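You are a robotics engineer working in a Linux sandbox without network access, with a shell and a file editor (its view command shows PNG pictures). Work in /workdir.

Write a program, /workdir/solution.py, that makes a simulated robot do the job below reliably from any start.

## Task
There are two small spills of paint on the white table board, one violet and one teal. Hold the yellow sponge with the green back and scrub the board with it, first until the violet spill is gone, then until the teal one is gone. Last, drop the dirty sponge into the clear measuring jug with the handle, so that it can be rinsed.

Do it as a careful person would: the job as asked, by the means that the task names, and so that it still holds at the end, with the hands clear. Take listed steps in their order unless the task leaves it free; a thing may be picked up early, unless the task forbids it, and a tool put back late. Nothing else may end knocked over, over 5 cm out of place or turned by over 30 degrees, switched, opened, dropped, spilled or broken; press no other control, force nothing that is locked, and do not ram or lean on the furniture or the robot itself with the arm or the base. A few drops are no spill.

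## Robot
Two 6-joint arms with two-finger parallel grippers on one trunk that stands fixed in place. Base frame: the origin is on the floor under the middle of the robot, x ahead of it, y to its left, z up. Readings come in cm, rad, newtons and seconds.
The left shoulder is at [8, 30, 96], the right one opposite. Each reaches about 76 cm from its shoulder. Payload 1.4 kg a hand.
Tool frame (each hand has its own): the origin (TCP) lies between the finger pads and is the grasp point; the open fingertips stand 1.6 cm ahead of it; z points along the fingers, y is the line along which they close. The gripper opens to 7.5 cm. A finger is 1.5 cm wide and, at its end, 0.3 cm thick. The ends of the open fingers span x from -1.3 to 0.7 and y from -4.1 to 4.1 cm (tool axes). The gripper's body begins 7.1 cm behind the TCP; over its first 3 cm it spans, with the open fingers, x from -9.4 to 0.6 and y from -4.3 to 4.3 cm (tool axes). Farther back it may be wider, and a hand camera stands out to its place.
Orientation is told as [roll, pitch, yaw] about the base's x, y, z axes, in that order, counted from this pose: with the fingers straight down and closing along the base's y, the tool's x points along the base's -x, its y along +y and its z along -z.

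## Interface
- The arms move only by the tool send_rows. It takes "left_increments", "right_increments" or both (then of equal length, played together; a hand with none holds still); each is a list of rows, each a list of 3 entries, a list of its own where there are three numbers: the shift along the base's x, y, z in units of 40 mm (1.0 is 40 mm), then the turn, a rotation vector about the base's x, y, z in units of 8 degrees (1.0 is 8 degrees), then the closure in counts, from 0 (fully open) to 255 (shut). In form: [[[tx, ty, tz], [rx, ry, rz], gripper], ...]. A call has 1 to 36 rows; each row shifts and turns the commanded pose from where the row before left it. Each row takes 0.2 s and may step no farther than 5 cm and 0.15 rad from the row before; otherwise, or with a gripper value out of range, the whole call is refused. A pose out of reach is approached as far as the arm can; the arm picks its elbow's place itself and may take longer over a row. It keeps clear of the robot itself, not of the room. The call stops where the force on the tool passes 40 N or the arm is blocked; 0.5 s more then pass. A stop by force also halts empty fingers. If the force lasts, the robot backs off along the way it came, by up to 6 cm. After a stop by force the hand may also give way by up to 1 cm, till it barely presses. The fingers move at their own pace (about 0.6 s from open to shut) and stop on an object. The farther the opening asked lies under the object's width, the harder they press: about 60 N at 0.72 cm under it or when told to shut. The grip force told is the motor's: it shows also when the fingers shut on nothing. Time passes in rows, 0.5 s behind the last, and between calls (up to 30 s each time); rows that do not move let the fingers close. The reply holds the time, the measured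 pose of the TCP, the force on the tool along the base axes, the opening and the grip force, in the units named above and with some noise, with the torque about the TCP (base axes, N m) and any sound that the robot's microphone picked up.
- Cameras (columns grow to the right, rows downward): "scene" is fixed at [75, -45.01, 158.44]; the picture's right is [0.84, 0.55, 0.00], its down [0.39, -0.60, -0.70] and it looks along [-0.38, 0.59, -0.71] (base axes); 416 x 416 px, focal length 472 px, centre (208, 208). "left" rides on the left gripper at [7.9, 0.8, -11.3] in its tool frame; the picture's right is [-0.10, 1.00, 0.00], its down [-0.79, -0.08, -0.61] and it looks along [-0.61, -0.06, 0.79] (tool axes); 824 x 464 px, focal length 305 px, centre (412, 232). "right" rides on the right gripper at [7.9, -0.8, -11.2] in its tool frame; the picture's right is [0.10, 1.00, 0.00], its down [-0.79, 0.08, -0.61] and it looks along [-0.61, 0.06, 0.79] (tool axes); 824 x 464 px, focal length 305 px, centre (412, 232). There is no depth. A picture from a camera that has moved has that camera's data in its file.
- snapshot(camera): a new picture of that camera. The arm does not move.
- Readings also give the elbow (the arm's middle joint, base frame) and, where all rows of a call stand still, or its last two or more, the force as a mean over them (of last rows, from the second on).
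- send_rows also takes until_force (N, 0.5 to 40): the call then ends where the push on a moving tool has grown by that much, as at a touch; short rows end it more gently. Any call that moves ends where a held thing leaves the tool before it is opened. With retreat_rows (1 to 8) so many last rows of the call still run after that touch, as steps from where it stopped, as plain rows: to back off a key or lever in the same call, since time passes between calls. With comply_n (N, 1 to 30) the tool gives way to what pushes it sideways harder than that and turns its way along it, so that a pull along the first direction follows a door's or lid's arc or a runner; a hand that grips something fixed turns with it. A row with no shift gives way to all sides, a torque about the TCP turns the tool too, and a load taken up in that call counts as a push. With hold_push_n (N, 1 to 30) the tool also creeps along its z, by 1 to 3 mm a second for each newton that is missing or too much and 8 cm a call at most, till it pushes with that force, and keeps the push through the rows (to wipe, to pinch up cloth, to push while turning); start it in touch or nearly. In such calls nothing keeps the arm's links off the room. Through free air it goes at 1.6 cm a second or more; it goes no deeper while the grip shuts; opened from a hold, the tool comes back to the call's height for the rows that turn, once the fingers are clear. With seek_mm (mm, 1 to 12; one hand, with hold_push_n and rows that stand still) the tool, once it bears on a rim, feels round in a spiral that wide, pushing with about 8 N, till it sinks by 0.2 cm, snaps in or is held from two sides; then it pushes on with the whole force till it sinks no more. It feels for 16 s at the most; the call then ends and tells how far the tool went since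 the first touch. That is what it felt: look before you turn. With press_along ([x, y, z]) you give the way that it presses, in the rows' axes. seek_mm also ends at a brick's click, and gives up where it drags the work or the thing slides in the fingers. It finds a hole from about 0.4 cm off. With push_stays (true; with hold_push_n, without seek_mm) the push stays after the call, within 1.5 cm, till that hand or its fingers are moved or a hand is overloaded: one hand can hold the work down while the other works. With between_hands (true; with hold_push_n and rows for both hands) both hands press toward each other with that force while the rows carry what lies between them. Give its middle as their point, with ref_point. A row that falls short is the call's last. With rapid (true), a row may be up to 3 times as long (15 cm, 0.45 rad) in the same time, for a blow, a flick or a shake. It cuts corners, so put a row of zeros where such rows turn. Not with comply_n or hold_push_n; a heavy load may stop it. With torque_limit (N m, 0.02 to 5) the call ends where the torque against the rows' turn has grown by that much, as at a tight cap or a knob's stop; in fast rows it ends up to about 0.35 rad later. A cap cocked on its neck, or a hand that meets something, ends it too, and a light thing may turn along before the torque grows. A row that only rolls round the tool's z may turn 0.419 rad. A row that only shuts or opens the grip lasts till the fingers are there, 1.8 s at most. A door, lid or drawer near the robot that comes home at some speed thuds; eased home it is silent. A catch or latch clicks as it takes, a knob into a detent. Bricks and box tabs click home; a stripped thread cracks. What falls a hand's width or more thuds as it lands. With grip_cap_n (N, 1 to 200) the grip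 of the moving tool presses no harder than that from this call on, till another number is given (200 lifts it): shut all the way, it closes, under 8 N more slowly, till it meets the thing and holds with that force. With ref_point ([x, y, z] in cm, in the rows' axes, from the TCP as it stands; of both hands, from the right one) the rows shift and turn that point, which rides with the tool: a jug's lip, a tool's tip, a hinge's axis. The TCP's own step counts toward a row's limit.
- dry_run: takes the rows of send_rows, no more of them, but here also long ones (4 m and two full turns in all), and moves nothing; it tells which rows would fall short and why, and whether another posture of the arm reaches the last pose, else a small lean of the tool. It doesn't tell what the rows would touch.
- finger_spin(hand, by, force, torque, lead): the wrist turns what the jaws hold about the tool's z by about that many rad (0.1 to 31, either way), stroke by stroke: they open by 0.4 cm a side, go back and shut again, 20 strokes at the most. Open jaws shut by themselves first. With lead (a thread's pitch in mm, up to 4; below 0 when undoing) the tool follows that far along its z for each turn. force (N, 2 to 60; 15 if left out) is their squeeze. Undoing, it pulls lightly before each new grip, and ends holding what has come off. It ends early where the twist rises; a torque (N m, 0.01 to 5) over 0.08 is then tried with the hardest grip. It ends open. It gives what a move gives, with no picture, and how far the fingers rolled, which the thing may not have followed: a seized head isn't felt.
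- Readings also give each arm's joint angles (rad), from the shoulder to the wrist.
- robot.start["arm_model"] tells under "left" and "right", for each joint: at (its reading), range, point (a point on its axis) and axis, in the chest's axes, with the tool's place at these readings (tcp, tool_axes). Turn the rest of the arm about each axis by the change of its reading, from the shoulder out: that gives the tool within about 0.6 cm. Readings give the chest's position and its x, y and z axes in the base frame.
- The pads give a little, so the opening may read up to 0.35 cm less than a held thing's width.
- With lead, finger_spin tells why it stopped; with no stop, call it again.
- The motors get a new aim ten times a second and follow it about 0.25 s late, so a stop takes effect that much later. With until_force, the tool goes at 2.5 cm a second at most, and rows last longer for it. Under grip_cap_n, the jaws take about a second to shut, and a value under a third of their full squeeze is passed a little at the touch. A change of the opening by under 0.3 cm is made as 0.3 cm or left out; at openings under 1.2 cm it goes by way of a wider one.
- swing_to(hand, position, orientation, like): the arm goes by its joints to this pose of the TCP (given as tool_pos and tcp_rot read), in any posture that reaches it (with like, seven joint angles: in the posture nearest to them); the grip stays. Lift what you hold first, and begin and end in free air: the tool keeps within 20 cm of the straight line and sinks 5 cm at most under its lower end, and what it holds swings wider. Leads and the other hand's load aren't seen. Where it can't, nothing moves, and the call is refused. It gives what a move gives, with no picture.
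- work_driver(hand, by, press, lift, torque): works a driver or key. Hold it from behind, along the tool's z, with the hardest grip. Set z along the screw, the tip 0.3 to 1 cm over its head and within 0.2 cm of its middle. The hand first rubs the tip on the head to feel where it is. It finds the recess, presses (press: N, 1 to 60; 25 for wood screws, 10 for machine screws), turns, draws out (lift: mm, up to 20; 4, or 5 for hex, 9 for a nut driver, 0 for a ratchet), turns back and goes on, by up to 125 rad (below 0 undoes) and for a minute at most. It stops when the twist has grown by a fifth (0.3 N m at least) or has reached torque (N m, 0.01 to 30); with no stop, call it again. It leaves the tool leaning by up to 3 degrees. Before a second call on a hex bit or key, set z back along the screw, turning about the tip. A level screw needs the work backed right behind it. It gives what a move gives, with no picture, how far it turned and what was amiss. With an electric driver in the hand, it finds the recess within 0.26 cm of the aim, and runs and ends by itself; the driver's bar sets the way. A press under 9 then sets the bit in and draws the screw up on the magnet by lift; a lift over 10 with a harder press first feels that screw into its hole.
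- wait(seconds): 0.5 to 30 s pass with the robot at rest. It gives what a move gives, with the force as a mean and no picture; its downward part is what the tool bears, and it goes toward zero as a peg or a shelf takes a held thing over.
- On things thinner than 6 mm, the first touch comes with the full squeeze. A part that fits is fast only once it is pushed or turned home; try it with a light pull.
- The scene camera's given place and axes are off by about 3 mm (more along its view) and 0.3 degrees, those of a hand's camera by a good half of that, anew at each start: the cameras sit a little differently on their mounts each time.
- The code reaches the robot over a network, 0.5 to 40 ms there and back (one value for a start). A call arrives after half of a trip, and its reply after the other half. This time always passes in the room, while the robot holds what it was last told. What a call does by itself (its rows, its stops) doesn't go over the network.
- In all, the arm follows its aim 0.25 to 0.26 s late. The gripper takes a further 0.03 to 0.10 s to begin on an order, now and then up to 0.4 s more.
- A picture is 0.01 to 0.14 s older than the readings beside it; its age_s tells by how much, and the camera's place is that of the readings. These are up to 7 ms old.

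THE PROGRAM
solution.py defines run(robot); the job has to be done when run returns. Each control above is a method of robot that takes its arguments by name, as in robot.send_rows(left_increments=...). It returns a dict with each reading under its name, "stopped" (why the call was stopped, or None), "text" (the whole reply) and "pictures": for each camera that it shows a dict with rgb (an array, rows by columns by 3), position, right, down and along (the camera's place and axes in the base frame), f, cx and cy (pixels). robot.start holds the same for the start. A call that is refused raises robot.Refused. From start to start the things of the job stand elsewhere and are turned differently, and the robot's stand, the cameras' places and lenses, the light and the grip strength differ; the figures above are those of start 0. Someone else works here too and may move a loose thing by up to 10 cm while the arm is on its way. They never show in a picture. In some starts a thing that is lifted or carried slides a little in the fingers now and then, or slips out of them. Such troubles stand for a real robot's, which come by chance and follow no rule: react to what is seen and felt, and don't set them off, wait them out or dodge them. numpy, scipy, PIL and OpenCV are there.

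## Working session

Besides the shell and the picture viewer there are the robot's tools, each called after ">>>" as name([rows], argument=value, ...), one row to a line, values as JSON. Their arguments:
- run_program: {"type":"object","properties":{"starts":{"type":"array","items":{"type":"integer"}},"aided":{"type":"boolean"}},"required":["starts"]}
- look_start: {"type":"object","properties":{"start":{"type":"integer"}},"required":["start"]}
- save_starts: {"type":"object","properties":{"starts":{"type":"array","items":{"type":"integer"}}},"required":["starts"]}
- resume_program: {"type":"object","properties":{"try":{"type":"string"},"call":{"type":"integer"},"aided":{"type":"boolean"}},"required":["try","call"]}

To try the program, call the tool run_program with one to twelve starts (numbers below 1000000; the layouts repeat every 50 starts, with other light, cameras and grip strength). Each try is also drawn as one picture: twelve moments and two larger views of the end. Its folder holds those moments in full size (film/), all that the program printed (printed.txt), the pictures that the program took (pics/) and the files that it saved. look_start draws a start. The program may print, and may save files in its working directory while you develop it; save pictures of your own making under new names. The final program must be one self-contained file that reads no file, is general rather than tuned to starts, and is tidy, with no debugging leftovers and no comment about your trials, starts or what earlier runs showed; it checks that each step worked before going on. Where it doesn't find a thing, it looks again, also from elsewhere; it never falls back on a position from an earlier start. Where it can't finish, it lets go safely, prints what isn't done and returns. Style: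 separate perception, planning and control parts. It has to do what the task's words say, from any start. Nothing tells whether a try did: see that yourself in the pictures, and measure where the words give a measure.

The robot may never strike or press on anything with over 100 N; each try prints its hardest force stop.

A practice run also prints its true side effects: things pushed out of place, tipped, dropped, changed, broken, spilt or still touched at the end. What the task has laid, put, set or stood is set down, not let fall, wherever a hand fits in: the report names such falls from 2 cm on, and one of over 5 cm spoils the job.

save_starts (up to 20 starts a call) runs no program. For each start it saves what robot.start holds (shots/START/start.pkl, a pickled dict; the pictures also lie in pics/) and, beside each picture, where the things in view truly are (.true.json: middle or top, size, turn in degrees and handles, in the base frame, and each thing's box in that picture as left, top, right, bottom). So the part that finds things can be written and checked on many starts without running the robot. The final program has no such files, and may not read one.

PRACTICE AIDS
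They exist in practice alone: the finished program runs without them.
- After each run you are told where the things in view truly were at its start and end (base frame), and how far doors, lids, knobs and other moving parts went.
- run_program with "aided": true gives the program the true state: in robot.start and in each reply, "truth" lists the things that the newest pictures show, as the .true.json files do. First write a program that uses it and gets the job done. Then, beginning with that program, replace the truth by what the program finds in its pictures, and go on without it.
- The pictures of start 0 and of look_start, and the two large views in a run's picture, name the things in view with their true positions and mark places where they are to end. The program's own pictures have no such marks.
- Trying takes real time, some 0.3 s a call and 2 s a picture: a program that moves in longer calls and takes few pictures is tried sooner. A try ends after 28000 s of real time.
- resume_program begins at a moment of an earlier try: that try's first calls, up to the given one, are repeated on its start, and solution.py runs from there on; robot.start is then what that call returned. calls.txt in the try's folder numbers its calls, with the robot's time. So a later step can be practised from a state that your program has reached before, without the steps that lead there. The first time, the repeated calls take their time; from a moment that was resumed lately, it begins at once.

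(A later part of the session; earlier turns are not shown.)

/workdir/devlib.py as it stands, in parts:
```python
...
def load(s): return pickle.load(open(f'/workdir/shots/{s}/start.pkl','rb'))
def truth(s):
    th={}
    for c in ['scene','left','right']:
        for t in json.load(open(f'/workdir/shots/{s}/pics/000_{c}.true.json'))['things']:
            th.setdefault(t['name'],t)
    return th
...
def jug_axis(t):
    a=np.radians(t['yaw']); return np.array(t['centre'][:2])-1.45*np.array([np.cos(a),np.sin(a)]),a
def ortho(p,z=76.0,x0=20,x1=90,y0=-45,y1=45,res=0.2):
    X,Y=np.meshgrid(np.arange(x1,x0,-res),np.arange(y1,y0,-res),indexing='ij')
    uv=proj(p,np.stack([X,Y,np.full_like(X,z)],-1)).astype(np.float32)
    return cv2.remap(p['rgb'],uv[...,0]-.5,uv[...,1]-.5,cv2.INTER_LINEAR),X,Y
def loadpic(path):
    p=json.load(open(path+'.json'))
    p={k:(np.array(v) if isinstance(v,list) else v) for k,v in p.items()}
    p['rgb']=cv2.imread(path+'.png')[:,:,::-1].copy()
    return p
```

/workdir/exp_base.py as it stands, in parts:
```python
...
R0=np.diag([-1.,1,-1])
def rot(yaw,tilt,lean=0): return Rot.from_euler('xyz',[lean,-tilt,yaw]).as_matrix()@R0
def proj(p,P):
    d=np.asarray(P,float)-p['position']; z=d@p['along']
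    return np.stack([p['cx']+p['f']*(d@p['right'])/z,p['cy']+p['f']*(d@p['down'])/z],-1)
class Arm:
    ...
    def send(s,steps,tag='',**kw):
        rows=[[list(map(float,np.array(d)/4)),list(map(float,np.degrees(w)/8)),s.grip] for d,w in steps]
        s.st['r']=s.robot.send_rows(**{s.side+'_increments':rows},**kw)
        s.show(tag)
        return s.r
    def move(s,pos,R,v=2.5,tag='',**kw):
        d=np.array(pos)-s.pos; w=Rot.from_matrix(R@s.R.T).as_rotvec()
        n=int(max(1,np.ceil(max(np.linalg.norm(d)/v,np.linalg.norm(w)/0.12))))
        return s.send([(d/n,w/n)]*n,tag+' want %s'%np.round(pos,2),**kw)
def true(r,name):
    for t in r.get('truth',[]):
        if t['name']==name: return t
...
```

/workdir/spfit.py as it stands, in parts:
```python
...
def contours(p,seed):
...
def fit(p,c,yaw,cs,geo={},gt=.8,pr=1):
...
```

```bash
cd /workdir; for s in 2 14 19; do echo == $s; grep '^fit\|^close' runs/003_start$s/printed.txt | sed -e 's/ q \[.*//' | cut -c1-170; done; ls runs/003_start2/ runs/003_start2/pics | head -30 | tr '\n' ' '; python3 - <<'E'
import pickle,cv2,numpy as np
ims=[]
for s in [2,14,19]:
    L=pickle.load(open(f'runs/003_start{s}/cal.pkl','rb'))['log']
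    sv=[l for l in L if l['tag']=='servo']; g=[l for l in L if l['tag']=='grip']; h=[l for l in L if l['tag']=='held']
    ims.append(np.hstack([l['pic']['rgb'][:330,212:612,::-1] for l in [sv[4],sv[-1],g[0],h[0]]]))
cv2.imwrite('tmp/a.png',np.vstack(ims))
E
```

```text
== 2
fit [-0.99 -2.41 -0.43] [-4.1  7.9 -2.9] 0.33 true tcp - goal [-0.49  1.45  0.15] read-true [ 0.34 -1.58  0.  ]
fit [-0.59 -2.18 -0.02] [-4.3  7.5 -2.9] 0.35 true tcp - goal [ 0.19  0.02 -0.23] read-true [ 0.21 -1.6   0.29]
fit [-0.55 -1.93 -0.03] [-4.1  7.5 -2.5] 0.41 true tcp - goal [ 0.1  -0.31  0.1 ] read-true [ 0.08 -1.5   0.21]
fit [-0.48 -1.9  -0.08] [-4.2  7.4 -2.6] 0.39 true tcp - goal [0.47 0.34 0.55] read-true [ 0.12 -1.54  0.01]
fit [-0.42 -1.9  -0.14] [-4.4  7.3 -2.6] 0.42 true tcp - goal [-0.03  0.01 -0.19] read-true [ 0.07 -1.53  0.04]
fit [-0.02 -1.7  -0.22] [-4.6  7.5 -2.5] 0.69 true tcp - goal [-0.49 -0.15 -0.16] read-true [ 0.05 -1.63 -0.15]
fit [-0.02 -1.67 -0.16] [-4.3  7.4 -2.5] 0.64 true tcp - goal [-0.07  0.13  0.1 ] read-true [ 0.09 -1.61 -0.17]
close 5.5 t 41.0 pos [41.63, -7.17, 78.23] rot [  3.2 -17.   51.4] F [-2.3, -1.2, 0.5] T [0.07, 0.0, -0.01] op 5.56 3.0
close 5.0 t 42.4 pos [41.73, -7.21, 78.32] rot [  3.2 -17.1  51.3] F [0.6, -0.2, 0.1] T [0.04, -0.03, 0.02] op 4.95 4.8
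close 4.5 t 43.1 pos [41.74, -7.22, 78.32] rot [  3.2 -17.1  51.3] F [0.3, -0.6, 1.2] T [0.04, -0.03, -0.02] op 4.45 5.8
close 4.0 t 43.8 pos [41.75, -7.23, 78.32] rot [  3.2 -17.1  51.3] F [0.1, -0.4, 0.1] T [-0.03, -0.07, -0.02] op 3.98 6.6
close 3.5 t 45.1 pos [41.76, -7.23, 78.33] rot [  3.2 -17.1  51.3] F [0.1, -0.2, 1.2] T [-0.01, -0.03, 0.02] op 3.54 8.5
close 3.0 t 46.5 pos [41.84, -7.18, 78.57] rot [  3.1 -17.4  51.3] F [1.3, 1.3, 0.8] T [0.04, -0.04, 0.01] op 3.2 8.2
== 14
fit [-0.05 -0.08  1.34] [-0.9  0.6 -6.1] 0.29 true tcp - goal [ 0.34 -0.29 -1.05] read-true [-0.42  0.12  1.41]
fit [-0.3   0.31  1.35] [-0.7  0.1 -6. ] 0.33 true tcp - goal [ 0.34 -0.42  0.31] read-true [-0.62  0.43  1.39]
fit [-0.46  0.42  1.26] [-0.3  0.1 -6. ] 0.34 true tcp - goal [0.36 0.05 0.24] read-true [-0.66  0.46  1.26]
fit [-0.53  0.44  1.22] [-0.3  0.1 -6. ] 0.37 true tcp - goal [ 0.2  -0.01  0.18] read-true [-0.69  0.48  1.23]
fit [-0.53  0.4   1.18] [-0.2 -0.  -6.2] 0.39 true tcp - goal [-0.13  0.03 -0.26] read-true [-0.71  0.47  1.19]
fit [-0.75  0.38  1.  ] [-0.4  0.3 -6. ] 0.64 true tcp - goal [-0.45 -0.15  0.06] read-true [-0.76  0.43  1.01]
fit [-0.78  0.52  1.02] [-0.   0.3 -5.8] 0.56 true tcp - goal [0.31 0.21 0.4 ] read-true [-0.75  0.49  1.02]
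close 5.5 t 37.6 pos [47.29, -3.0, 79.73] rot [ -0.6 -25.5  73.6] F [-2.4, -2.3, 1.8] T [-0.01, 0.0, 0.0] op 5.55 3.5
close 5.0 t 38.8 pos [47.29, -3.0, 79.78] rot [ -0.8 -25.4  73.7] F [0.6, -0.7, 0.8] T [-0.01, 0.02, 0.01] op 4.94 4.0
close 4.5 t 39.6 pos [47.31, -3.0, 79.79] rot [ -0.8 -25.4  73.7] F [-1.5, 0.0, 1.0] T [-0.03, 0.0, -0.01] op 4.45 5.6
close 4.0 t 40.4 pos [47.34, -3.03, 79.81] rot [ -0.8 -25.6  73.6] F [0.2, 0.2, 0.3] T [-0.01, 0.0, 0.0] op 3.95 6.5
close 3.5 t 41.1 pos [47.36, -3.05, 79.83] rot [ -0.8 -25.6  73.6] F [0.1, -0.2, 1.4] T [-0.09, 0.01, 0.0] op 3.5 7.9
close 3.0 t 42.2 pos [47.45, -3.02, 79.95] rot [ -1.  -25.6  73.7] F [-1.1, -0.9, 1.0] T [-0.03, -0.04, -0.04] op 3.12 9.0
== 19
fit [-0.32  2.57  0.94] [ 5.5 -1.8 -0.1] 0.38 true tcp - goal [ 0.69 -1.9  -0.47] read-true [-0.61  1.69  0.97]
fit [-0.34  2.26  0.92] [ 5.7 -2.  -0.2] 0.33 true tcp - goal [-0.21  0.25 -0.6 ] read-true [-0.56  1.62  1.07]
fit [-0.28  2.08  0.98] [ 5.4 -2.2 -0.3] 0.35 true tcp - goal [-0.02  0.13  0.1 ] read-true [-0.48  1.58  1.06]
fit [-0.28  2.    0.89] [ 5.3 -2.2 -0.2] 0.39 true tcp - goal [0.21 0.19 0.71] read-true [-0.47  1.54  0.97]
fit [-0.39  1.9   0.81] [ 5.2 -2.3 -0.2] 0.37 true tcp - goal [-0.11 -0.06 -0.14] read-true [-0.55  1.53  0.85]
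fit [-0.43  1.62  0.61] [ 5.  -2.8 -0.1] 0.5 true tcp - goal [0.1  0.08 0.59] read-true [-0.49  1.51  0.62]
fit [-0.46  1.58  0.58] [ 5.1 -2.8  0. ] 0.52 true tcp - goal [-0.02  0.03  0.22] read-true [-0.5   1.5   0.58]
close 5.5 t 41.0 pos [45.98, -10.15, 79.07] rot [  5.6 -22.5 -53.7] F [-0.5, -0.8, 0.4] T [-0.02, 0.04, 0.01] op 5.34 4.2
close 5.0 t 42.2 pos [45.98, -10.15, 79.07] rot [  5.6 -22.5 -53.7] F [-1.1, 0.1, 0.9] T [0.02, 0.0, 0.01] op 5.12 4.2
close 4.5 t 42.9 pos [46.02, -10.2, 79.09] rot [  5.6 -22.5 -53.8] F [1.5, 1.8, 1.0] T [0.03, 0.0, 0.02] op 4.22 6.6
close 4.0 t 43.7 pos [46.05, -10.1, 79.16] rot [  5.7 -22.5 -53.8] F [-0.9, 0.3, 0.3] T [0.03, 0.0, -0.02] op 4.1 6.6
close 3.5 t 44.3 pos [46.07, -10.08, 79.19] rot [  5.7 -22.5 -53.7] F [-0.2, 0.4, -0.4] T [0.06, 0.0, 0.03] op 3.55 9.6
close 3.0 t 45.0 pos [46.07, -10.1, 79.21] rot [  5.7 -22.6 -53.6] F [0.5, -0.8, 1.2] T [0.0, 0.03, 0.02] op 2.99 11.2
runs/003_start2/: cal.pkl calls.txt film film.png pics printed.txt solution.py  runs/003_start2/pics: 000_left.json 000_left.png 000_right.json 000_right.png 000_scene.json 000_scene.png 004_right.json 004_right.png 008_right.json 008_right.png 012_right.json 012_right.png 015_right.json 015_right.png 019_right.json 019_right.png 022_right.json 022_right.png 026_right.json 026_right.png 
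```

View /workdir/tmp/a.png

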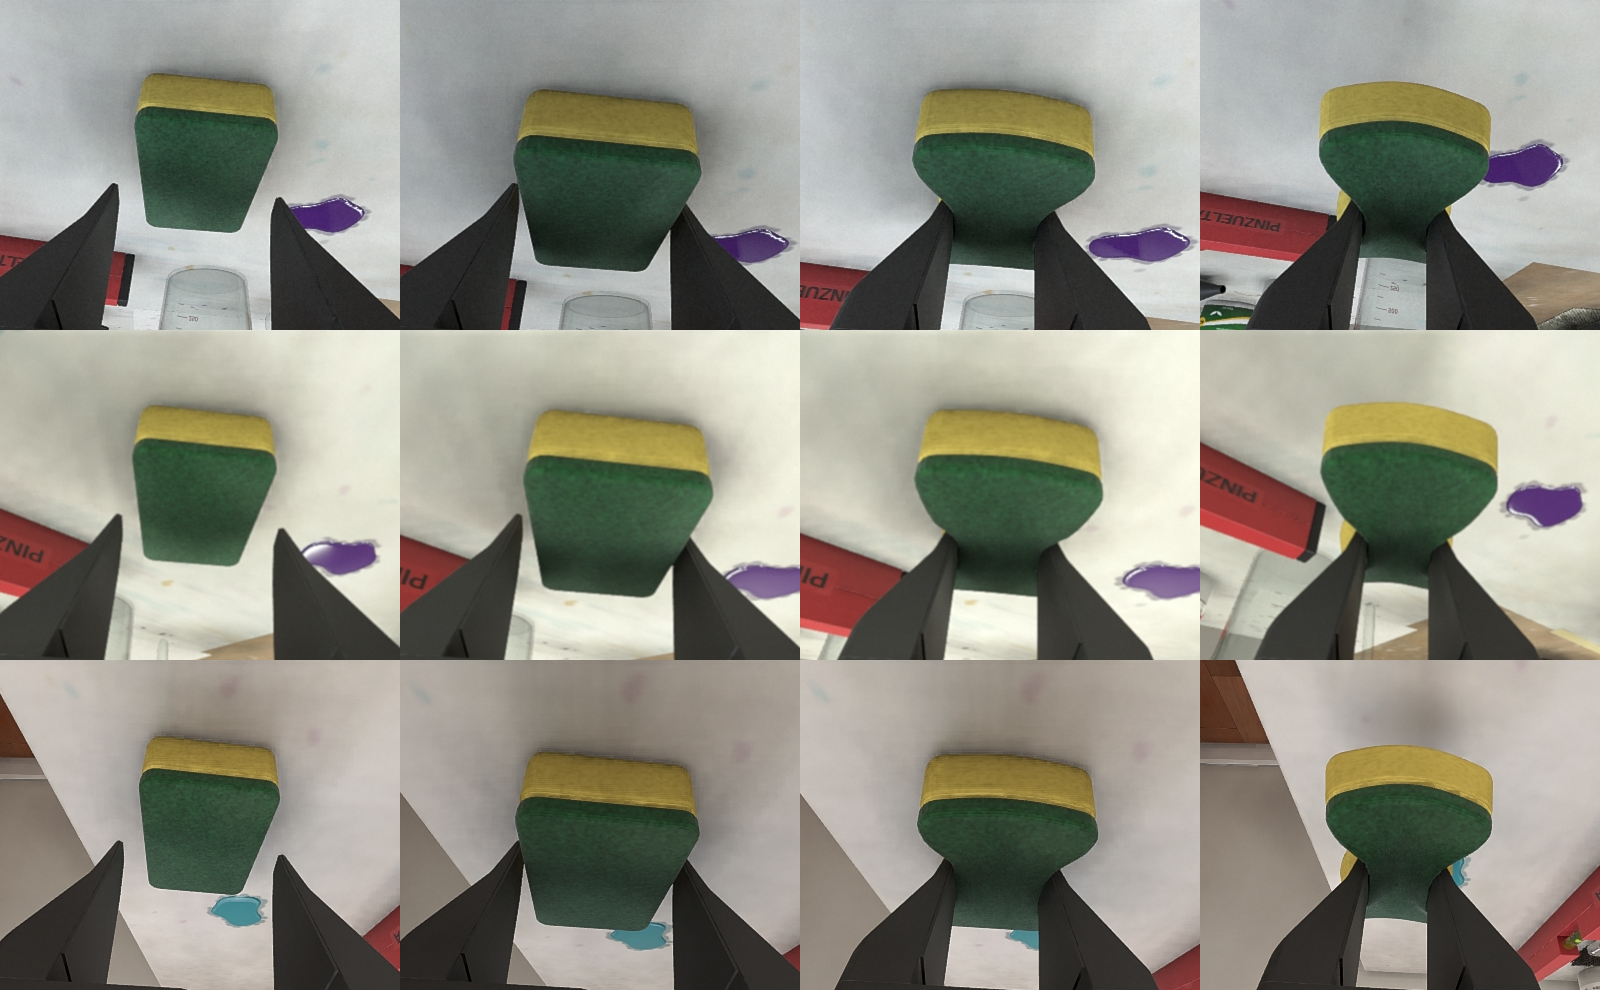

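```bash
cd /workdir; cat > cal1.py <<'E'
import pickle,sys
from devlib import *; from spfit import *
from exp_base import R0
def fk(m,q):
    R=np.eye(3); t=np.zeros(3)
    for a,p,ax,qq in zip(m['at'],m['point'],m['axis'],q):
        ax=np.array(ax); 
        if not ax.any(): continue
        r=Rot.from_rotvec(ax/np.linalg.norm(ax)*(qq-a)).as_matrix(); p=np.array(p)
        t=t+R@(p-r@p); R=R@r
    return R@np.array(m['tcp'])+t+[0,0,96],R@np.array(m['tool_axes']).T
J=[0,1,3,4,5,6]
def err(m,q,d):
    q=np.array(q); q2=q.copy(); q2[J]+=d[:6]
    p0,R0_=fk(m,q)
    if len(d)>6:
        rr=np.hypot(p0[0]-6,p0[1]+30)
        q2[1]+=d[6]*(np.sin(q[1])*.6+.4*np.sin(q[1]+q[3]-.24)); q2[3]+=d[7]*np.sin(q[1]+q[3]-.24); q2[4]+=d[8]*np.sin(q[1]+q[3]+q[4]-.2)
    p1,R1=fk(m,q2); dR=R1@R0_.T
    return dR,p1-dR@p0
def cam(p,dR,t):
    q=dict(p); q['position']=dR@p['position']+t
    for k in('right','down','along'): q[k]=dR@p[k]
    return q
if __name__=='__main__':
  for s in [2,14,19]:
    D=pickle.load(open(f'runs/003_start{s}/cal.pkl','rb')); m=D['model']['right']; L=D['log']
    sp=truth(s)['sponge']; c=np.array(sp['centre']); C=np.array(sp['corners'])[:,:2]; e=max([C[1]-C[0],C[2]-C[1]],key=np.linalg.norm); ya=np.arctan2(e[1],e[0])
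    V=[l for l in L if l['tag'] in('view','servo')][:14]
    print('start',s,'fk-read',np.max([np.abs(fk(m,l['r']['right_joint angles'])[0]-l['r']['right_tool_pos']).max() for l in L]).round(2))
    for l in V:
        l['cs']=contours(l['pic'],proj(l['pic'],c)); l['x']=fit(l['pic'],c,ya,l['cs'],dict(bev=.1,r=.7),.95)[0]
    H=[l for l in L if l['tag']=='held']
    def obs(l):
        x=l['x']; Ri=Rot.from_rotvec(-x[3:]).as_matrix(); return Ri,c-Ri@(c+x[:3])
    def res(z,nd,useH):
        out=[];d=z[3:]
        for l in V:
            dR,t=err(m,l['r']['right_joint angles'],d); Ri,ti=obs(l)
            pt=c+l['x'][:3]
            out+=list((dR@pt+t-c)/.15)+list(np.degrees(Rot.from_matrix(dR@Ri.T).as_rotvec())/.7)
        for l in H:
            dR,t=err(m,l['r']['right_joint angles'],d); R=Rot.from_euler('xyz',l['r']['right_tcp_rot']).as_matrix()@R0
            tc=[x for x in l['truth'] if x['name']=='sponge'][0]['centre']
            out+=list((dR@(l['r']['right_tool_pos']+R@z[:3])+t-tc)/.15*(useH if l is not H[0] else 1))
        return np.r_[out,d/.06]
    for nd,useH in[(6,0),(6,1),(9,1)]:
        z=least_squares(res,np.zeros(3+nd),args=(nd,useH)).x; r=res(z,nd,1); a=r[:6*len(V)].reshape(-1,6); b=r[6*len(V):-nd].reshape(-1,3)*.15
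        print(nd,useH,'d',np.degrees(z[3:]).round(1),z[:3].round(2),'view rms',(a[:,:3].std(0)*.15).round(2),(a[:,3:].std(0)*.7).round(2),'held max',np.abs(b).max(0).round(2),'rms',np.sqrt((b**2).mean(0)).round(2))
        if nd==6 and useH and s==2: print((a*[.15,.15,.15,.7,.7,.7]).round(2)); print(b.round(2).T)
E
python3 cal1.py
```

```text
start 2 fk-read 0.08
6 0 d [  2.1  -3.4   6.8 -10.    0.   -1.1] [ 0.58 -0.03  0.79] view rms [0.45 0.35 0.38] [1.07 0.61 0.24] held max [1.01 1.36 1.05] rms [0.57 0.52 0.54]
6 1 d [ 1.8 -3.4  6.2 -9.3 -0.3 -1.3] [ 0.27 -0.26  1.06] view rms [0.42 0.32 0.42] [1.01 0.58 0.25] held max [0.83 1.15 0.8 ] rms [0.42 0.42 0.33]
[[-0.38 -0.22 -0.24 -0.47  1.96  0.14]
 [-0.21  0.23 -0.07  2.08  1.82  0.34]
 [ 0.26 -0.17 -0.   -1.14  1.09  0.66]
 [ 1.    0.26  0.81 -0.1   1.88  0.37]
 [ 0.83  0.49  0.87 -1.41  0.34 -0.17]
 [ 0.43  0.74  0.68  1.01  1.2  -0.01]
 [ 0.25 -0.01  0.46 -1.37  2.51  0.43]
 [ 0.2   0.14  0.37  0.88  1.44 -0.07]
 [-0.57 -0.56 -0.76 -0.03  2.8   0.17]
 [-0.17 -0.32 -0.   -0.93  2.04  0.3 ]
 [ 0.06 -0.2   0.2  -1.12  1.58  0.29]
 [-0.06 -0.04  0.2  -0.92  1.63  0.62]
 [-0.05 -0.06  0.16 -0.89  1.6   0.58]
 [-0.08 -0.08  0.15 -1.13  1.42  0.5 ]]
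[[ 0.45  0.45  0.62  0.08  0.62  0.26  0.83  0.08 -0.22 -0.45 -0.48 -0.2
  -0.4   0.16  0.19]
 [ 0.11  0.72  1.15 -0.45 -0.37 -0.11  0.07 -0.   -0.13  0.1  -0.13 -0.53
  -0.26 -0.16  0.19]
 [ 0.06 -0.13  0.22  0.15 -0.03 -0.05  0.06 -0.73 -0.46 -0.03 -0.14 -0.21
  -0.27 -0.8  -0.08]]
9 1 d [ 1.9 -5.4  4.9 -8.5 -0.3 -1.3  2.9  1.9 -2.7] [ 0.46 -0.28  0.97] view rms [0.2  0.17 0.13] [1.14 0.61 0.25] held max [0.61 1.1  0.32] rms [0.34 0.43 0.17]
start 14 fk-read 0.09
6 0 d [-0.9  3.5 -2.9  2.2 -1.4 -7.4] [0.55 0.12 0.91] view rms [0.53 0.47 0.49] [1.23 1.23 0.38] held max [0.65 0.74 0.76] rms [0.3  0.37 0.35]
6 1 d [-0.9  3.4 -3.   2.4 -1.3 -7.4] [0.73 0.07 1.3 ] view rms [0.53 0.46 0.49] [1.23 1.22 0.39] held max [0.33 0.63 0.63] rms [0.2  0.29 0.27]
9 1 d [-0.9  3.6 -3.7  2.3 -1.3 -7.4 -0.2  0.7  0.4] [0.69 0.06 1.31] view rms [0.53 0.46 0.49] [1.23 1.23 0.39] held max [0.33 0.62 0.61] rms [0.19 0.3  0.25]
start 19 fk-read 0.14
6 0 d [-0.9  3.3 -2.9  3.1  1.6 -1.1] [-0.1   0.1   1.04] view rms [0.27 0.68 0.41] [1.53 0.64 0.33] held max [0.92 0.94 1.02] rms [0.41 0.45 0.51]
6 1 d [-1.   3.6 -3.6  3.8  1.4 -1.1] [0.27 0.04 1.37] view rms [0.28 0.68 0.4 ] [1.5  0.64 0.32] held max [0.5  0.86 0.62] rms [0.25 0.41 0.33]
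9 1 d [-1.1  6.2 -5.8  3.9  1.4 -1.2 -3.3  1.7  0.5] [0.19 0.04 1.25] view rms [0.26 0.69 0.18] [1.6  0.87 0.32] held max [0.51 0.86 0.35] rms [0.24 0.43 0.15]
```

```bash
cd /workdir; cat > cal2.py <<'E'
import pickle,sys
from devlib import *; from spfit import *
from exp_base import R0
from cal1 import fk,J,cam
def torques(m,q):
    R=np.eye(3); t=np.zeros(3); P=[];A=[]
    for a,p,ax,qq in zip(m['at'],m['point'],m['axis'],q):
        ax=np.array(ax); p=np.array(p)
        if not ax.any(): continue
        P.append(R@p+t); A.append(R@ax)
        r=Rot.from_rotvec(ax/np.linalg.norm(ax)*(qq-a)).as_matrix()
        t=t+R@(p-r@p); R=R@r
    tcp=R@np.array(m['tcp'])+t; T=R@np.array(m['tool_axes']).T
    ms=[(1,1.2,(P[1]+P[2])/2),(2,1.0,(P[2]+P[3])/2),(3,.45,(P[3]+P[4])/2),(4,.4,P[5]),(5,.7,tcp+T@[-3.5,0,-9.5])]
    return np.array([sum(w*np.cross(c-P[j],[0,0,-.0981])@A[j] for k,w,c in ms if k>=j) for j in range(6)])
def errq(m,q,dq):
    q=np.array(q); q2=q.copy(); q2[J]+=dq
    p0,Ra=fk(m,q); p1,Rb=fk(m,q2); dR=Rb@Ra.T
    return dR,p1-dR@p0
DS=[]
for s in [2,14,19]:
    D=pickle.load(open(f'runs/003_start{s}/cal.pkl','rb')); m=D['model']['right']; L=D['log']
    sp=truth(s)['sponge']; c=np.array(sp['centre']); C=np.array(sp['corners'])[:,:2]; e=max([C[1]-C[0],C[2]-C[1]],key=np.linalg.norm); ya=np.arctan2(e[1],e[0])
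    V=[l for l in L if l['tag'] in('view','servo')][:14]; H=[l for l in L if l['tag']=='held']
    for l in V+H: l['tau']=torques(m,l['r']['right_joint angles'])
    for l in V: l['cs']=contours(l['pic'],proj(l['pic'],c))
    DS.append((s,m,c,ya,V,H))
if __name__=='__main__':
  from scipy.optimize import minimize
  print(np.array([l['tau'] for l in DS[0][4]+DS[0][5]]).round(2)[::2])
  # shape: shared by all views, each with a free pose
  VV=[(l,c,ya) for s,m,c,ya,V,H in DS for l in V[1::3]]
  def cost(g): return sum(fit(l['pic'],c,ya,l['cs'],dict(W=g[0],r=g[1],bev=g[2],L=g[4]),g[3],pr=.1)[2] for l,c,ya in VV)
  g=np.array([6,.7,.1,.95,9.]); b=cost(g); print(b)
  for it in range(2):
    for i,st in enumerate([.05,.08,.04,.04,.08]):
      for sg in(1,-1):
        while True:
            h=g.copy(); h[i]+=sg*st
            if h[2]<0: break
            v=cost(h)
            if v<b: g,b=h,v
            else: break
    print(g,b)
E
time python3 cal2.py
```

```text
[[ 0.000e+00  6.770e+00  5.490e+00  7.100e-01  0.000e+00 -0.000e+00]
 [ 0.000e+00  8.320e+00  5.190e+00  4.200e-01  1.700e-01  0.000e+00]
 [ 0.000e+00  1.096e+01  5.080e+00  1.000e-02 -0.000e+00  0.000e+00]
 [ 0.000e+00  9.790e+00  5.110e+00  1.600e-01  2.200e-01 -2.000e-02]
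 [ 0.000e+00  4.690e+00  5.300e+00  1.030e+00 -1.000e-02  0.000e+00]
 [ 0.000e+00  8.990e+00  5.070e+00  4.200e-01  9.000e-02 -0.000e+00]
 [ 0.000e+00  9.390e+00  4.980e+00  4.700e-01  8.000e-02 -0.000e+00]
 [ 0.000e+00  9.660e+00  5.240e+00  4.300e-01  7.000e-02 -0.000e+00]
 [ 0.000e+00  1.125e+01  5.600e+00  7.100e-01 -0.000e+00  0.000e+00]
 [ 0.000e+00  9.320e+00  5.480e+00  5.400e-01  1.400e-01 -0.000e+00]
 [ 0.000e+00  9.650e+00  5.040e+00  3.000e-02 -1.000e-02  0.000e+00]
 [ 0.000e+00  9.490e+00  6.510e+00  1.500e+00 -0.000e+00  0.000e+00]
 [ 0.000e+00  1.150e+01  6.140e+00  1.590e+00 -0.000e+00  0.000e+00]
 [ 0.000e+00  1.035e+01  6.220e+00  1.510e+00 -5.000e-02  0.000e+00]
 [ 0.000e+00  9.090e+00  5.430e+00  7.100e-01 -0.000e+00  0.000e+00]]
555.6734880273394
[6.1  0.54 0.14 0.91 9.  ] 298.77342287623736
[6.1  0.62 0.18 0.91 9.  ] 278.1035584273817
real	0m9.335s
user	0m8.216s
sys	0m0.474s
```

```bash
cd /workdir; cat > cal3.py <<'E'
from cal2 import *
for sc in [1.0,1.02]:
  print('scale',sc)
  for s,m,c,ya,V,H in DS:
    for l in V: l['x']=fit(l['pic'],c,ya,l['cs'],dict(L=9*sc,W=6.1*sc,bev=.18,r=.62),.91,pr=.1)[0]
    def dq(d,tau,mode):
        o=d[:6].copy()
        if mode>=1: o[1]+=d[6]*(tau[1]-9)/4; o[2]+=d[7]*(tau[2]-5.3)/2; o[3]+=d[8]*(tau[3]-.5)
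        if mode>=2: o[4]+=d[9]*np.tanh(tau[4]/.05); o[3]+=d[10]*np.tanh(tau[3]/.1)
        return o
    def res(z,mode,useH):
        out=[];d=z[3:]
        for l in V:
            dR,t=errq(m,l['r']['right_joint angles'],dq(d,l['tau'],mode)); x=l['x']; Ri=Rot.from_rotvec(-x[3:]).as_matrix()
            out+=list((dR@(c+x[:3])+t-c)/.15)+list(np.degrees(Rot.from_matrix(dR@Ri.T).as_rotvec())/.7)
        for l in H:
            dR,t=errq(m,l['r']['right_joint angles'],dq(d,l['tau'],mode)); R=Rot.from_euler('xyz',l['r']['right_tcp_rot']).as_matrix()@R0
            tc=[x for x in l['truth'] if x['name']=='sponge'][0]['centre']
            out+=list((dR@(l['r']['right_tool_pos']+R@z[:3])+t-tc)/.15*(useH if l is not H[0] else 1))
        return np.r_[out,d/np.r_[[.06]*6,[.02]*5]]
    for mode,useH in[(0,0),(2,0),(2,1)]:
        z=least_squares(res,np.zeros(14),args=(mode,useH)).x; r=res(z,mode,1); a=r[:6*len(V)].reshape(-1,6); b=r[6*len(V):-11].reshape(-1,3)*.15
        print(s,mode,useH,'d',np.degrees(z[3:]).round(1).tolist(),'view',(np.sqrt((a[:,:3]**2).mean(0))*.15).round(2),(np.sqrt((a[:,3:]**2).mean(0))*.7).round(1),'held max',np.abs(b).max(0).round(1))
E
python3 cal3.py
```

```text
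scale 1.0
2 0 0 d [2.2, -2.8, 5.5, -8.7, 0.2, -1.1, 0.0, 0.0, 0.0, 0.0, 0.0] view [0.39 0.3  0.42] [0.7 1.3 0.3] held max [0.8 1.4 1.1]
2 2 0 d [2.2, -3.8, 7.3, -9.3, 0.3, -1.0, 1.1, 0.9, -1.0, -0.0, -1.2] view [0.17 0.14 0.13] [1.  0.8 0.3] held max [1.2 1.3 1. ]
2 2 1 d [1.9, -3.5, 6.4, -8.7, -0.1, -1.3, 0.9, -1.0, -1.0, -0.2, -0.8] view [0.2  0.14 0.19] [0.9 1.1 0.4] held max [0.6 1.1 0.2]
14 0 0 d [-0.7, 3.9, -3.8, 3.1, -0.8, -7.3, 0.0, 0.0, 0.0, 0.0, 0.0] view [0.5  0.43 0.5 ] [0.9 1.2 0.3] held max [0.6 0.7 0.8]
14 2 0 d [-0.7, 4.0, -4.2, 3.2, -0.6, -7.3, 0.4, 0.2, 1.0, -1.0, 0.3] view [0.46 0.29 0.47] [0.7 1.1 0.4] held max [0.6 0.7 1.1]
14 2 1 d [-0.7, 4.0, -3.8, 2.5, -0.6, -7.2, -0.2, -0.0, -0.3, -1.0, 0.6] view [0.47 0.3  0.5 ] [0.7 1.  0.4] held max [0.3 0.5 0.6]
19 0 0 d [-1.1, 3.4, -3.3, 3.5, 1.2, -1.3, 0.0, 0.0, 0.0, 0.0, 0.0] view [0.32 0.64 0.42] [1.  0.5 0.4] held max [0.8 0.9 1. ]
19 2 0 d [-1.0, 4.1, -3.7, 3.1, 0.9, -1.3, -1.3, 0.6, -1.0, -1.5, 0.4] view [0.15 0.32 0.18] [1.1 0.7 0.3] held max [0.8 0.9 0.8]
19 2 1 d [-1.1, 4.7, -5.1, 4.4, 0.8, -1.4, -1.1, 0.3, -0.2, -1.5, 0.4] view [0.16 0.34 0.2 ] [1.2 0.7 0.3] held max [0.4 0.8 0.3]
scale 1.02
2 0 0 d [2.1, -3.6, 6.0, -8.5, 0.2, -1.1, 0.0, 0.0, 0.0, 0.0, 0.0] view [0.36 0.25 0.44] [0.7 1.2 0.3] held max [0.6 1.3 1. ]
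2 2 0 d [2.2, -4.5, 7.6, -8.8, 0.2, -1.1, 1.3, 0.6, -0.6, 0.2, -1.2] view [0.13 0.09 0.09] [1.1 0.8 0.3] held max [1.  1.3 0.7]
2 2 1 d [1.9, -4.2, 6.7, -8.3, -0.2, -1.3, 1.1, -0.8, -0.5, 0.1, -0.8] view [0.16 0.09 0.13] [0.9 1.1 0.3] held max [0.5 1.1 0.2]
14 0 0 d [-0.9, 3.2, -3.2, 3.2, -0.9, -7.5, 0.0, 0.0, 0.0, 0.0, 0.0] view [0.46 0.36 0.48] [0.9 1.2 0.4] held max [0.3 0.5 0.8]
14 2 0 d [-0.9, 3.3, -3.8, 3.6, -0.7, -7.5, 0.5, 0.1, 1.4, -0.7, 0.1] view [0.43 0.27 0.45] [0.7 1.1 0.4] held max [0.5 0.8 0.8]
14 2 1 d [-0.8, 3.4, -3.5, 3.0, -0.7, -7.4, -0.1, 0.1, 0.2, -0.7, 0.4] view [0.44 0.29 0.47] [0.7 1.1 0.4] held max [0.3 0.5 0.5]
19 0 0 d [-1.0, 2.8, -3.0, 3.7, 1.3, -1.2, 0.0, 0.0, 0.0, 0.0, 0.0] view [0.29 0.47 0.38] [1.  0.5 0.3] held max [0.7 1.  1. ]
19 2 0 d [-0.9, 3.5, -3.6, 3.7, 1.0, -1.2, -1.2, 0.6, -0.5, -1.2, 0.3] view [0.11 0.22 0.11] [1.  0.7 0.3] held max [0.8 0.9 0.8]
19 2 1 d [-1.1, 4.2, -5.0, 5.0, 0.8, -1.3, -1.0, 0.5, 0.3, -1.2, 0.3] view [0.13 0.23 0.12] [1.  0.7 0.3] held max [0.3 0.8 0.2]
```

```bash
cd /workdir; python3 - <<'E'
from devlib import *
ims=[];im2=[]
for s in [0,3,9,13,14,18,19,2]:
    p=load(s)['pictures']['scene']; j,a=jug_axis(truth(s)['measuring jug'])
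    u,v=proj(p,[*j,83]).astype(int); big=cv2.copyMakeBorder(p['rgb'][:,:,::-1],70,70,70,70,0)
    im=big[v+5:v+135,u+5:u+135]
    ims.append(cv2.resize(im,None,fx=3,fy=3,interpolation=cv2.INTER_CUBIC))
cv2.imwrite('tmp/a.png',np.vstack([np.hstack(ims[:4]),np.hstack(ims[4:])]))
E
```

```text
(no output)
```

View /workdir/tmp/a.png

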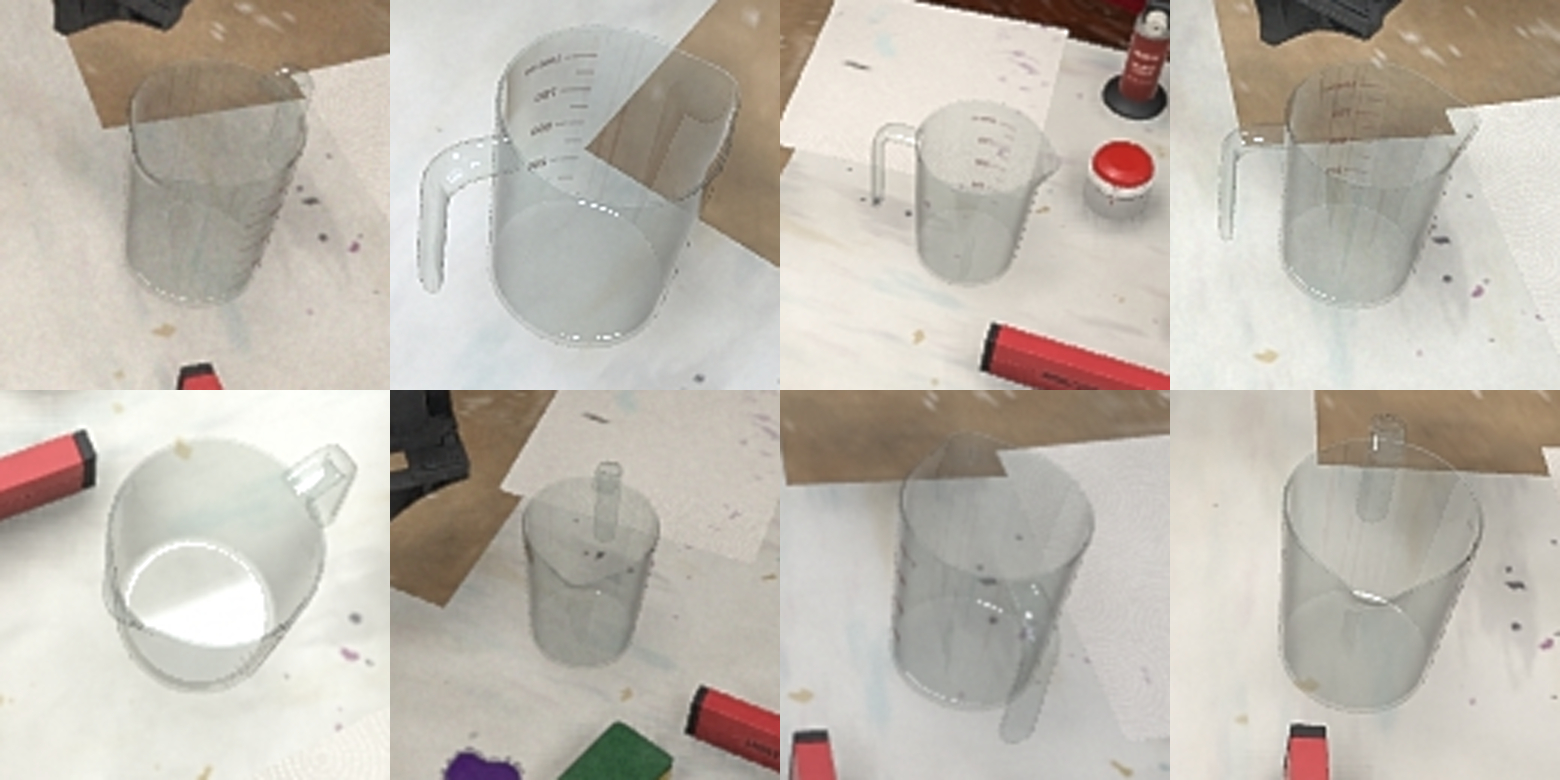

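```bash
cd /workdir; cat > jug1.py <<'E'
from devlib import *
from scipy import ndimage
Z0,Z1=76.,90.5
def lum(p,sig=.8): return cv2.GaussianBlur(np.log(p['rgb'].astype(np.float32).mean(2)+4),(0,0),sig)
def sample(L,p,P):
    uv=proj(p,P).astype(np.float32)-.5
    sh=uv.shape[:-1]; uv=uv.reshape(-1,sh[-1],2)
    return cv2.remap(L,uv[...,0],uv[...,1],cv2.INTER_LINEAR,borderValue=np.nan).reshape(sh)
def score(p,L,xy,dl=.35,rb=4.9,rt=6.):
    d=p['position'][:2]-xy; a=np.arctan2(d[:,1],d[:,0])[:,None]; D=np.hypot(*d.T)[:,None]
    al=np.arccos(np.clip((rb+(rt-rb)*(p['position'][2]-Z0)/(Z1-Z0))/D,-1,1))
    s=np.linspace(-1,1,14)[None]; t=np.linspace(.08,.92,10)[None]; b=np.linspace(-1,1,20)[None]
    phi=np.hstack([a+al*s,a+al+0*t,a-al+0*t,a+np.pi+(np.pi-al)*b,a+al*s*.8])
    h=np.hstack([0*s,t,t,1+0*b,1+0*s]); r=rb+(rt-rb)*h
    sg=np.r_[np.ones(54),-.6*np.ones(14)]
    v=[sample(L,p,np.stack([xy[:,:1]+(r+e)*np.cos(phi),xy[:,1:]+(r+e)*np.sin(phi),Z0+(Z1-Z0)*h+0*phi],-1)) for e in(dl,-dl)]
    d=np.nan_to_num(v[0]-v[1]); d[np.abs(d)>.3]=0
    return (np.clip(d/.05,-1,1)*sg).sum(1)/np.abs(sg).sum()
def grid(c,r,st):
    g=np.arange(-r,r+1e-6,st); return np.stack(np.meshgrid(c[0]+g,c[1]+g,indexing='ij'),-1).reshape(-1,2)
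if __name__=='__main__':
    for rb,rt in [(4.9,6.),(4.7,6.),(5.1,6.),(5.3,6),(5.1,5.8),(5.1,6.2)]:
        o=[]
        for s in range(20):
            p=load(s)['pictures']['scene']; j,a=jug_axis(truth(s)['measuring jug']); L=lum(p)
            o.append(score(p,L,grid(j,2,.1),.25,rb,rt).max())
        print(rb,rt,np.mean(o).round(3))
    for s in range(20):
        p=load(s)['pictures']['scene']; j,a=jug_axis(truth(s)['measuring jug']); L=lum(p)
        G=grid([55,5],40,.5); sc=score(p,L,G,.4,5.1); b=G[sc.argmax()]; far=np.linalg.norm(G-b,axis=1)>3
        G2=grid(b,1,.1); s2=score(p,L,G2,.25,5.1); b2=G2[s2.argmax()]
        print(s,(b2-j).round(1),sc.max().round(2),s2.max().round(2),'second',sc[far].max().round(2),G[far][sc[far].argmax()]-j.round(0))
E
time python3 jug1.py
```

```text
4.9 6.0 0.801
4.7 6.0 0.79
5.1 6.0 0.791
5.3 6 0.76
5.1 5.8 0.785
5.1 6.2 0.735
0 [-0.1  0.4] 0.81 0.71 second 0.47 [-38.5   2. ]
1 [1.  0.7] 0.51 0.64 second 0.46 [-37.  -5.]
2 [ 0.  -0.3] 0.7 0.75 second 0.48 [ -9.5 -21. ]
3 [0.2 0.3] 0.7 0.72 second 0.45 [ -6.  -31.5]
4 [-0.4  0.6] 0.95 0.95 second 0.49 [ -0.5 -20.5]
5 [-0.7 -0.2] 0.76 0.8 second 0.43 [ 13.  -17.5]
6 [ 25.8 -35.6] 0.45 0.38 second 0.44 [ 28.5 -38. ]
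7 [ 0.1 -0. ] 0.77 0.87 second 0.4 [-9.  16.5]
8 [-0.3 -0.5] 0.88 0.87 second 0.44 [-10.5  17.5]
9 [-0.6 -0.5] 0.87 0.89 second 0.39 [-21.5  12. ]
10 [-0.4 -0.2] 0.87 0.89 second 0.48 [0.5 8. ]
11 [-1.1  0.1] 0.73 0.86 second 0.42 [ -5.  -25.5]
12 [0.5 0.4] 0.66 0.82 second 0.44 [ -3.5 -54.5]
13 [-0.5 -0.4] 0.72 0.67 second 0.46 [ 2.5 -2.5]
14 [-0.5  0. ] 0.89 0.94 second 0.51 [-8.5 14.5]
15 [ 0.1 -0.4] 0.91 0.9 second 0.5 [-10.5  12. ]
16 [0.9 0.5] 0.6 0.69 second 0.48 [4.  7.5]
17 [ 0.3 -0.2] 0.79 0.89 second 0.46 [ -9.5 -33. ]
18 [-0.   0.8] 0.9 0.92 second 0.47 [-13.5  10. ]
19 [-0.2  0.3] 0.76 0.76 second 0.48 [-47.   15.5]
real	0m6.996s
user	0m5.597s
sys	0m1.244s
```

```bash
cd /workdir; grep -n '' runs/003_start14/calls.txt | sed -n 52,62p; cat exp_base.py > solution.py; cat >> solution.py <<'E'
def run(robot):
    st={'r':robot.start}
    A=Arm(robot,'right',st); A.grip=int(255*(1-3/7.5))
    out=[]
    A.show=lambda tag: out.append('%s %s %s F%s op %s %s'%(tag,A.r['right_tool_pos'],np.degrees(A.r['right_tcp_rot']).round(1),A.r['right_force'],A.r['right_opening'],A.r['right_finger_force']))
    for V,depth in [((35.8,6.6),0.7),((54.0,-14.6),2.0)]:
        yaw=np.arctan2(V[1]+30,V[0]-6); R=rot(yaw-np.radians(6),np.radians(25.5)); v=np.array([-np.sin(yaw),np.cos(yaw),0]); u=np.array([np.cos(yaw),np.sin(yaw),0])
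        P=np.array([*V,79.8])-1.0*u
        for k in range(4):
            A.move(P-7*v+[0,0,3],R,tag='over'); A.move(P-7*v+[0,0,3],R,tag='over')
            A.send([([0,0,-(3+depth)/5],Z)]*5+[(Z,Z)]*2,'down')
            A.send([(v*1.0,Z)]*7+[(Z,Z)]*2,'mid'); r=robot.snapshot(camera='right'); out.append(str(true(r,'sponge')))
            A.send([(v*1.0,Z)]*7,'pass')
            A.send([([0,0,(8+depth)/4],Z)]*4+[(-u*1.,Z)]*2,'up')
            robot.snapshot(camera='right'); robot.snapshot(camera='scene')
    open('log.txt','w').write('\n'.join(out))
E
```

```text
52:52 39.6 s send_rows
53:53 40.4 s send_rows
54:54 40.4 s snapshot
55:55 41.1 s send_rows
56:56 42.2 s send_rows
57:57 42.2 s snapshot
58:58 43.5 s send_rows
59:59 43.5 s snapshot
60:60 46.0 s send_rows
61:61 46.7 s send_rows
62:62 46.7 s snapshot
```

>>> resume_program(try="runs/003_start14", call=58, aided=true)

```text
start 14: the program ran to its end; ended at 128 s after 72 calls; force stops 0; side effects: sponge is still touched; picture: runs/004_start14/film.png
truly, at the start (base frame, cm): sponge middle [47.7, -3.7, 77.6]; measuring jug middle [60.9, 16.0, 83.2], turned 149.0 degrees; paper towel middle [68.8, 41.1, 76.0], its own corners [[49.1, 39.6, 76.1], [70.3, 21.4, 76.0], [88.4, 42.7, 76.0], [67.2, 60.8, 76.1]], 100% lying open; spirit level middle [70.4, -8.8, 78.6], turned -45.0 degrees; dial middle [78.5, 17.7, 80.8], turned to 0.0 degrees (shut 0.0, open 355.0); cream grip mat middle [30.3, 68.5, 76.2], turned -35.0 degrees; timer middle [78.5, 17.7, 77.7], turned -45.0 degrees
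truly, at the end (base frame, cm): sponge middle [49.5, -10.3, 84.3]; measuring jug middle [60.9, 16.0, 83.2], turned 149.0 degrees; spirit level middle [70.4, -8.8, 78.6], turned -45.0 degrees; paper towel middle [68.8, 41.1, 76.0], its own corners [[49.1, 39.6, 76.1], [70.3, 21.4, 76.0], [88.4, 42.7, 76.0], [67.2, 60.8, 76.1]], 100% lying open; flat brush middle [82.7, -6.4, 76.8], turned -45.0 degrees; dial middle [78.5, 17.7, 80.8], turned to 0.0 degrees (shut 0.0, open 355.0); timer middle [78.5, 17.7, 77.7], turned -45.0 degrees; cream grip mat middle [30.3, 68.5, 76.2], turned -35.0 degrees; cup of varnish middle [88.4, -29.0, 79.6], turned -45.0 degrees
truly, parts that move: dial turns from 0 (shut) to 355 (open) degrees: 0 at the start, 0 to 0 on the way, 0 at the end; paint tray turns from 0 (shut) to 360 (open) degrees: 0 at the start, 0 to 0 on the way, 0 at the end
```

```bash
cd /workdir; grep -v '^over' runs/004_start14/log.txt | sed -e "s/{'name': 'sponge', //; s/'corners.*top_z/top/" | awk 'NR<=10 || (NR>20 && NR<=30)'; python3 - <<'E'
import glob,cv2,numpy as np
from devlib import *
sc=sorted(glob.glob('runs/004_start14/pics/*_scene.png'))[-8:]
rt=sorted(glob.glob('runs/004_start14/pics/*_right.png'))[-16:][1::2]
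a=[cv2.imread(f)[0:260,0:400] for f in rt]
b=[]
for i,f in enumerate(sc):
    p=loadpic(f[:-4]); c=(36.2,6.6) if i<4 else (54.4,-14.8)
    b.append(ortho(p,76,c[0]-5,c[0]+5,c[1]-10,c[1]+10,.05)[0][:200,:400,::-1])
cv2.imwrite('tmp/a.png',np.vstack([np.hstack(a[:4]),np.hstack(b[:4]),np.hstack(a[4:]),np.hstack(b[4:])]))
E
```

```text
down [41.06, 1.77, 80.49] [ -0.2 -27.2  44.7] F[-0.5, -1.0, 2.5] op 3.12 8.4
mid [36.97, 6.05, 80.37] [ -2.  -28.5  44.6] F[2.7, -1.0, 2.3] op 3.12 8.5
'centre': [38.3, 4.4, 77.8], top': 79.8}
pass [30.93, 10.68, 80.63] [ -1.1 -28.8  44.5] F[0.0, -4.2, 2.7] op 3.12 8.5
up [28.72, 8.95, 87.81] [ -0.9 -25.7  44.8] F[2.2, 6.0, -1.3] op 3.08 8.2
down [40.91, 1.89, 80.2] [  0.4 -26.3  44.7] F[-0.6, -1.9, 5.0] op 3.12 9.6
mid [37.24, 5.87, 80.12] [ -2.5 -28.2  44.9] F[4.3, 0.6, 3.1] op 3.12 9.2
'centre': [38.7, 4.1, 77.7], top': 79.7}
pass [31.32, 10.65, 80.45] [ -1.3 -28.6  44.7] F[0.2, -3.5, 3.3] op 3.12 8.4
up [28.75, 8.81, 87.19] [ -0.4 -24.6  45.1] F[3.6, 4.9, -0.9] op 3.08 8.6
down [55.71, -21.51, 79.58] [  0.4 -26.8  11.5] F[-2.2, 0.6, 6.2] op 3.12 9.2
mid [55.16, -16.71, 79.44] [ -3.2 -28.8  11.7] F[3.2, -2.4, 4.1] op 3.12 9.6
'centre': [55.6, -18.1, 77.7], top': 79.6}
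pass [53.05, -9.56, 79.63] [ -1.9 -29.8  11.3] F[-6.5, -5.8, 7.1] op 3.12 9.5
up [48.85, -9.35, 86.57] [ -0.6 -24.1  11.9] F[9.0, 4.4, -1.2] op 3.08 8.2
down [56.01, -21.39, 79.61] [  0.2 -27.3  11.8] F[-1.6, -0.1, 7.3] op 3.12 9.1
mid [55.4, -16.56, 79.48] [ -3.2 -29.5  11.9] F[2.2, -2.3, 3.2] op 3.12 9.7
'centre': [55.8, -17.9, 77.7], top': 79.6}
pass [53.2, -9.35, 79.73] [ -1.7 -30.3  11.6] F[1.9, -2.0, 3.9] op 3.12 9.3
up [49.27, -9.22, 87.03] [ -0.5 -24.9  12.1] F[6.7, 4.2, 0.3] op 3.08 8.1
```

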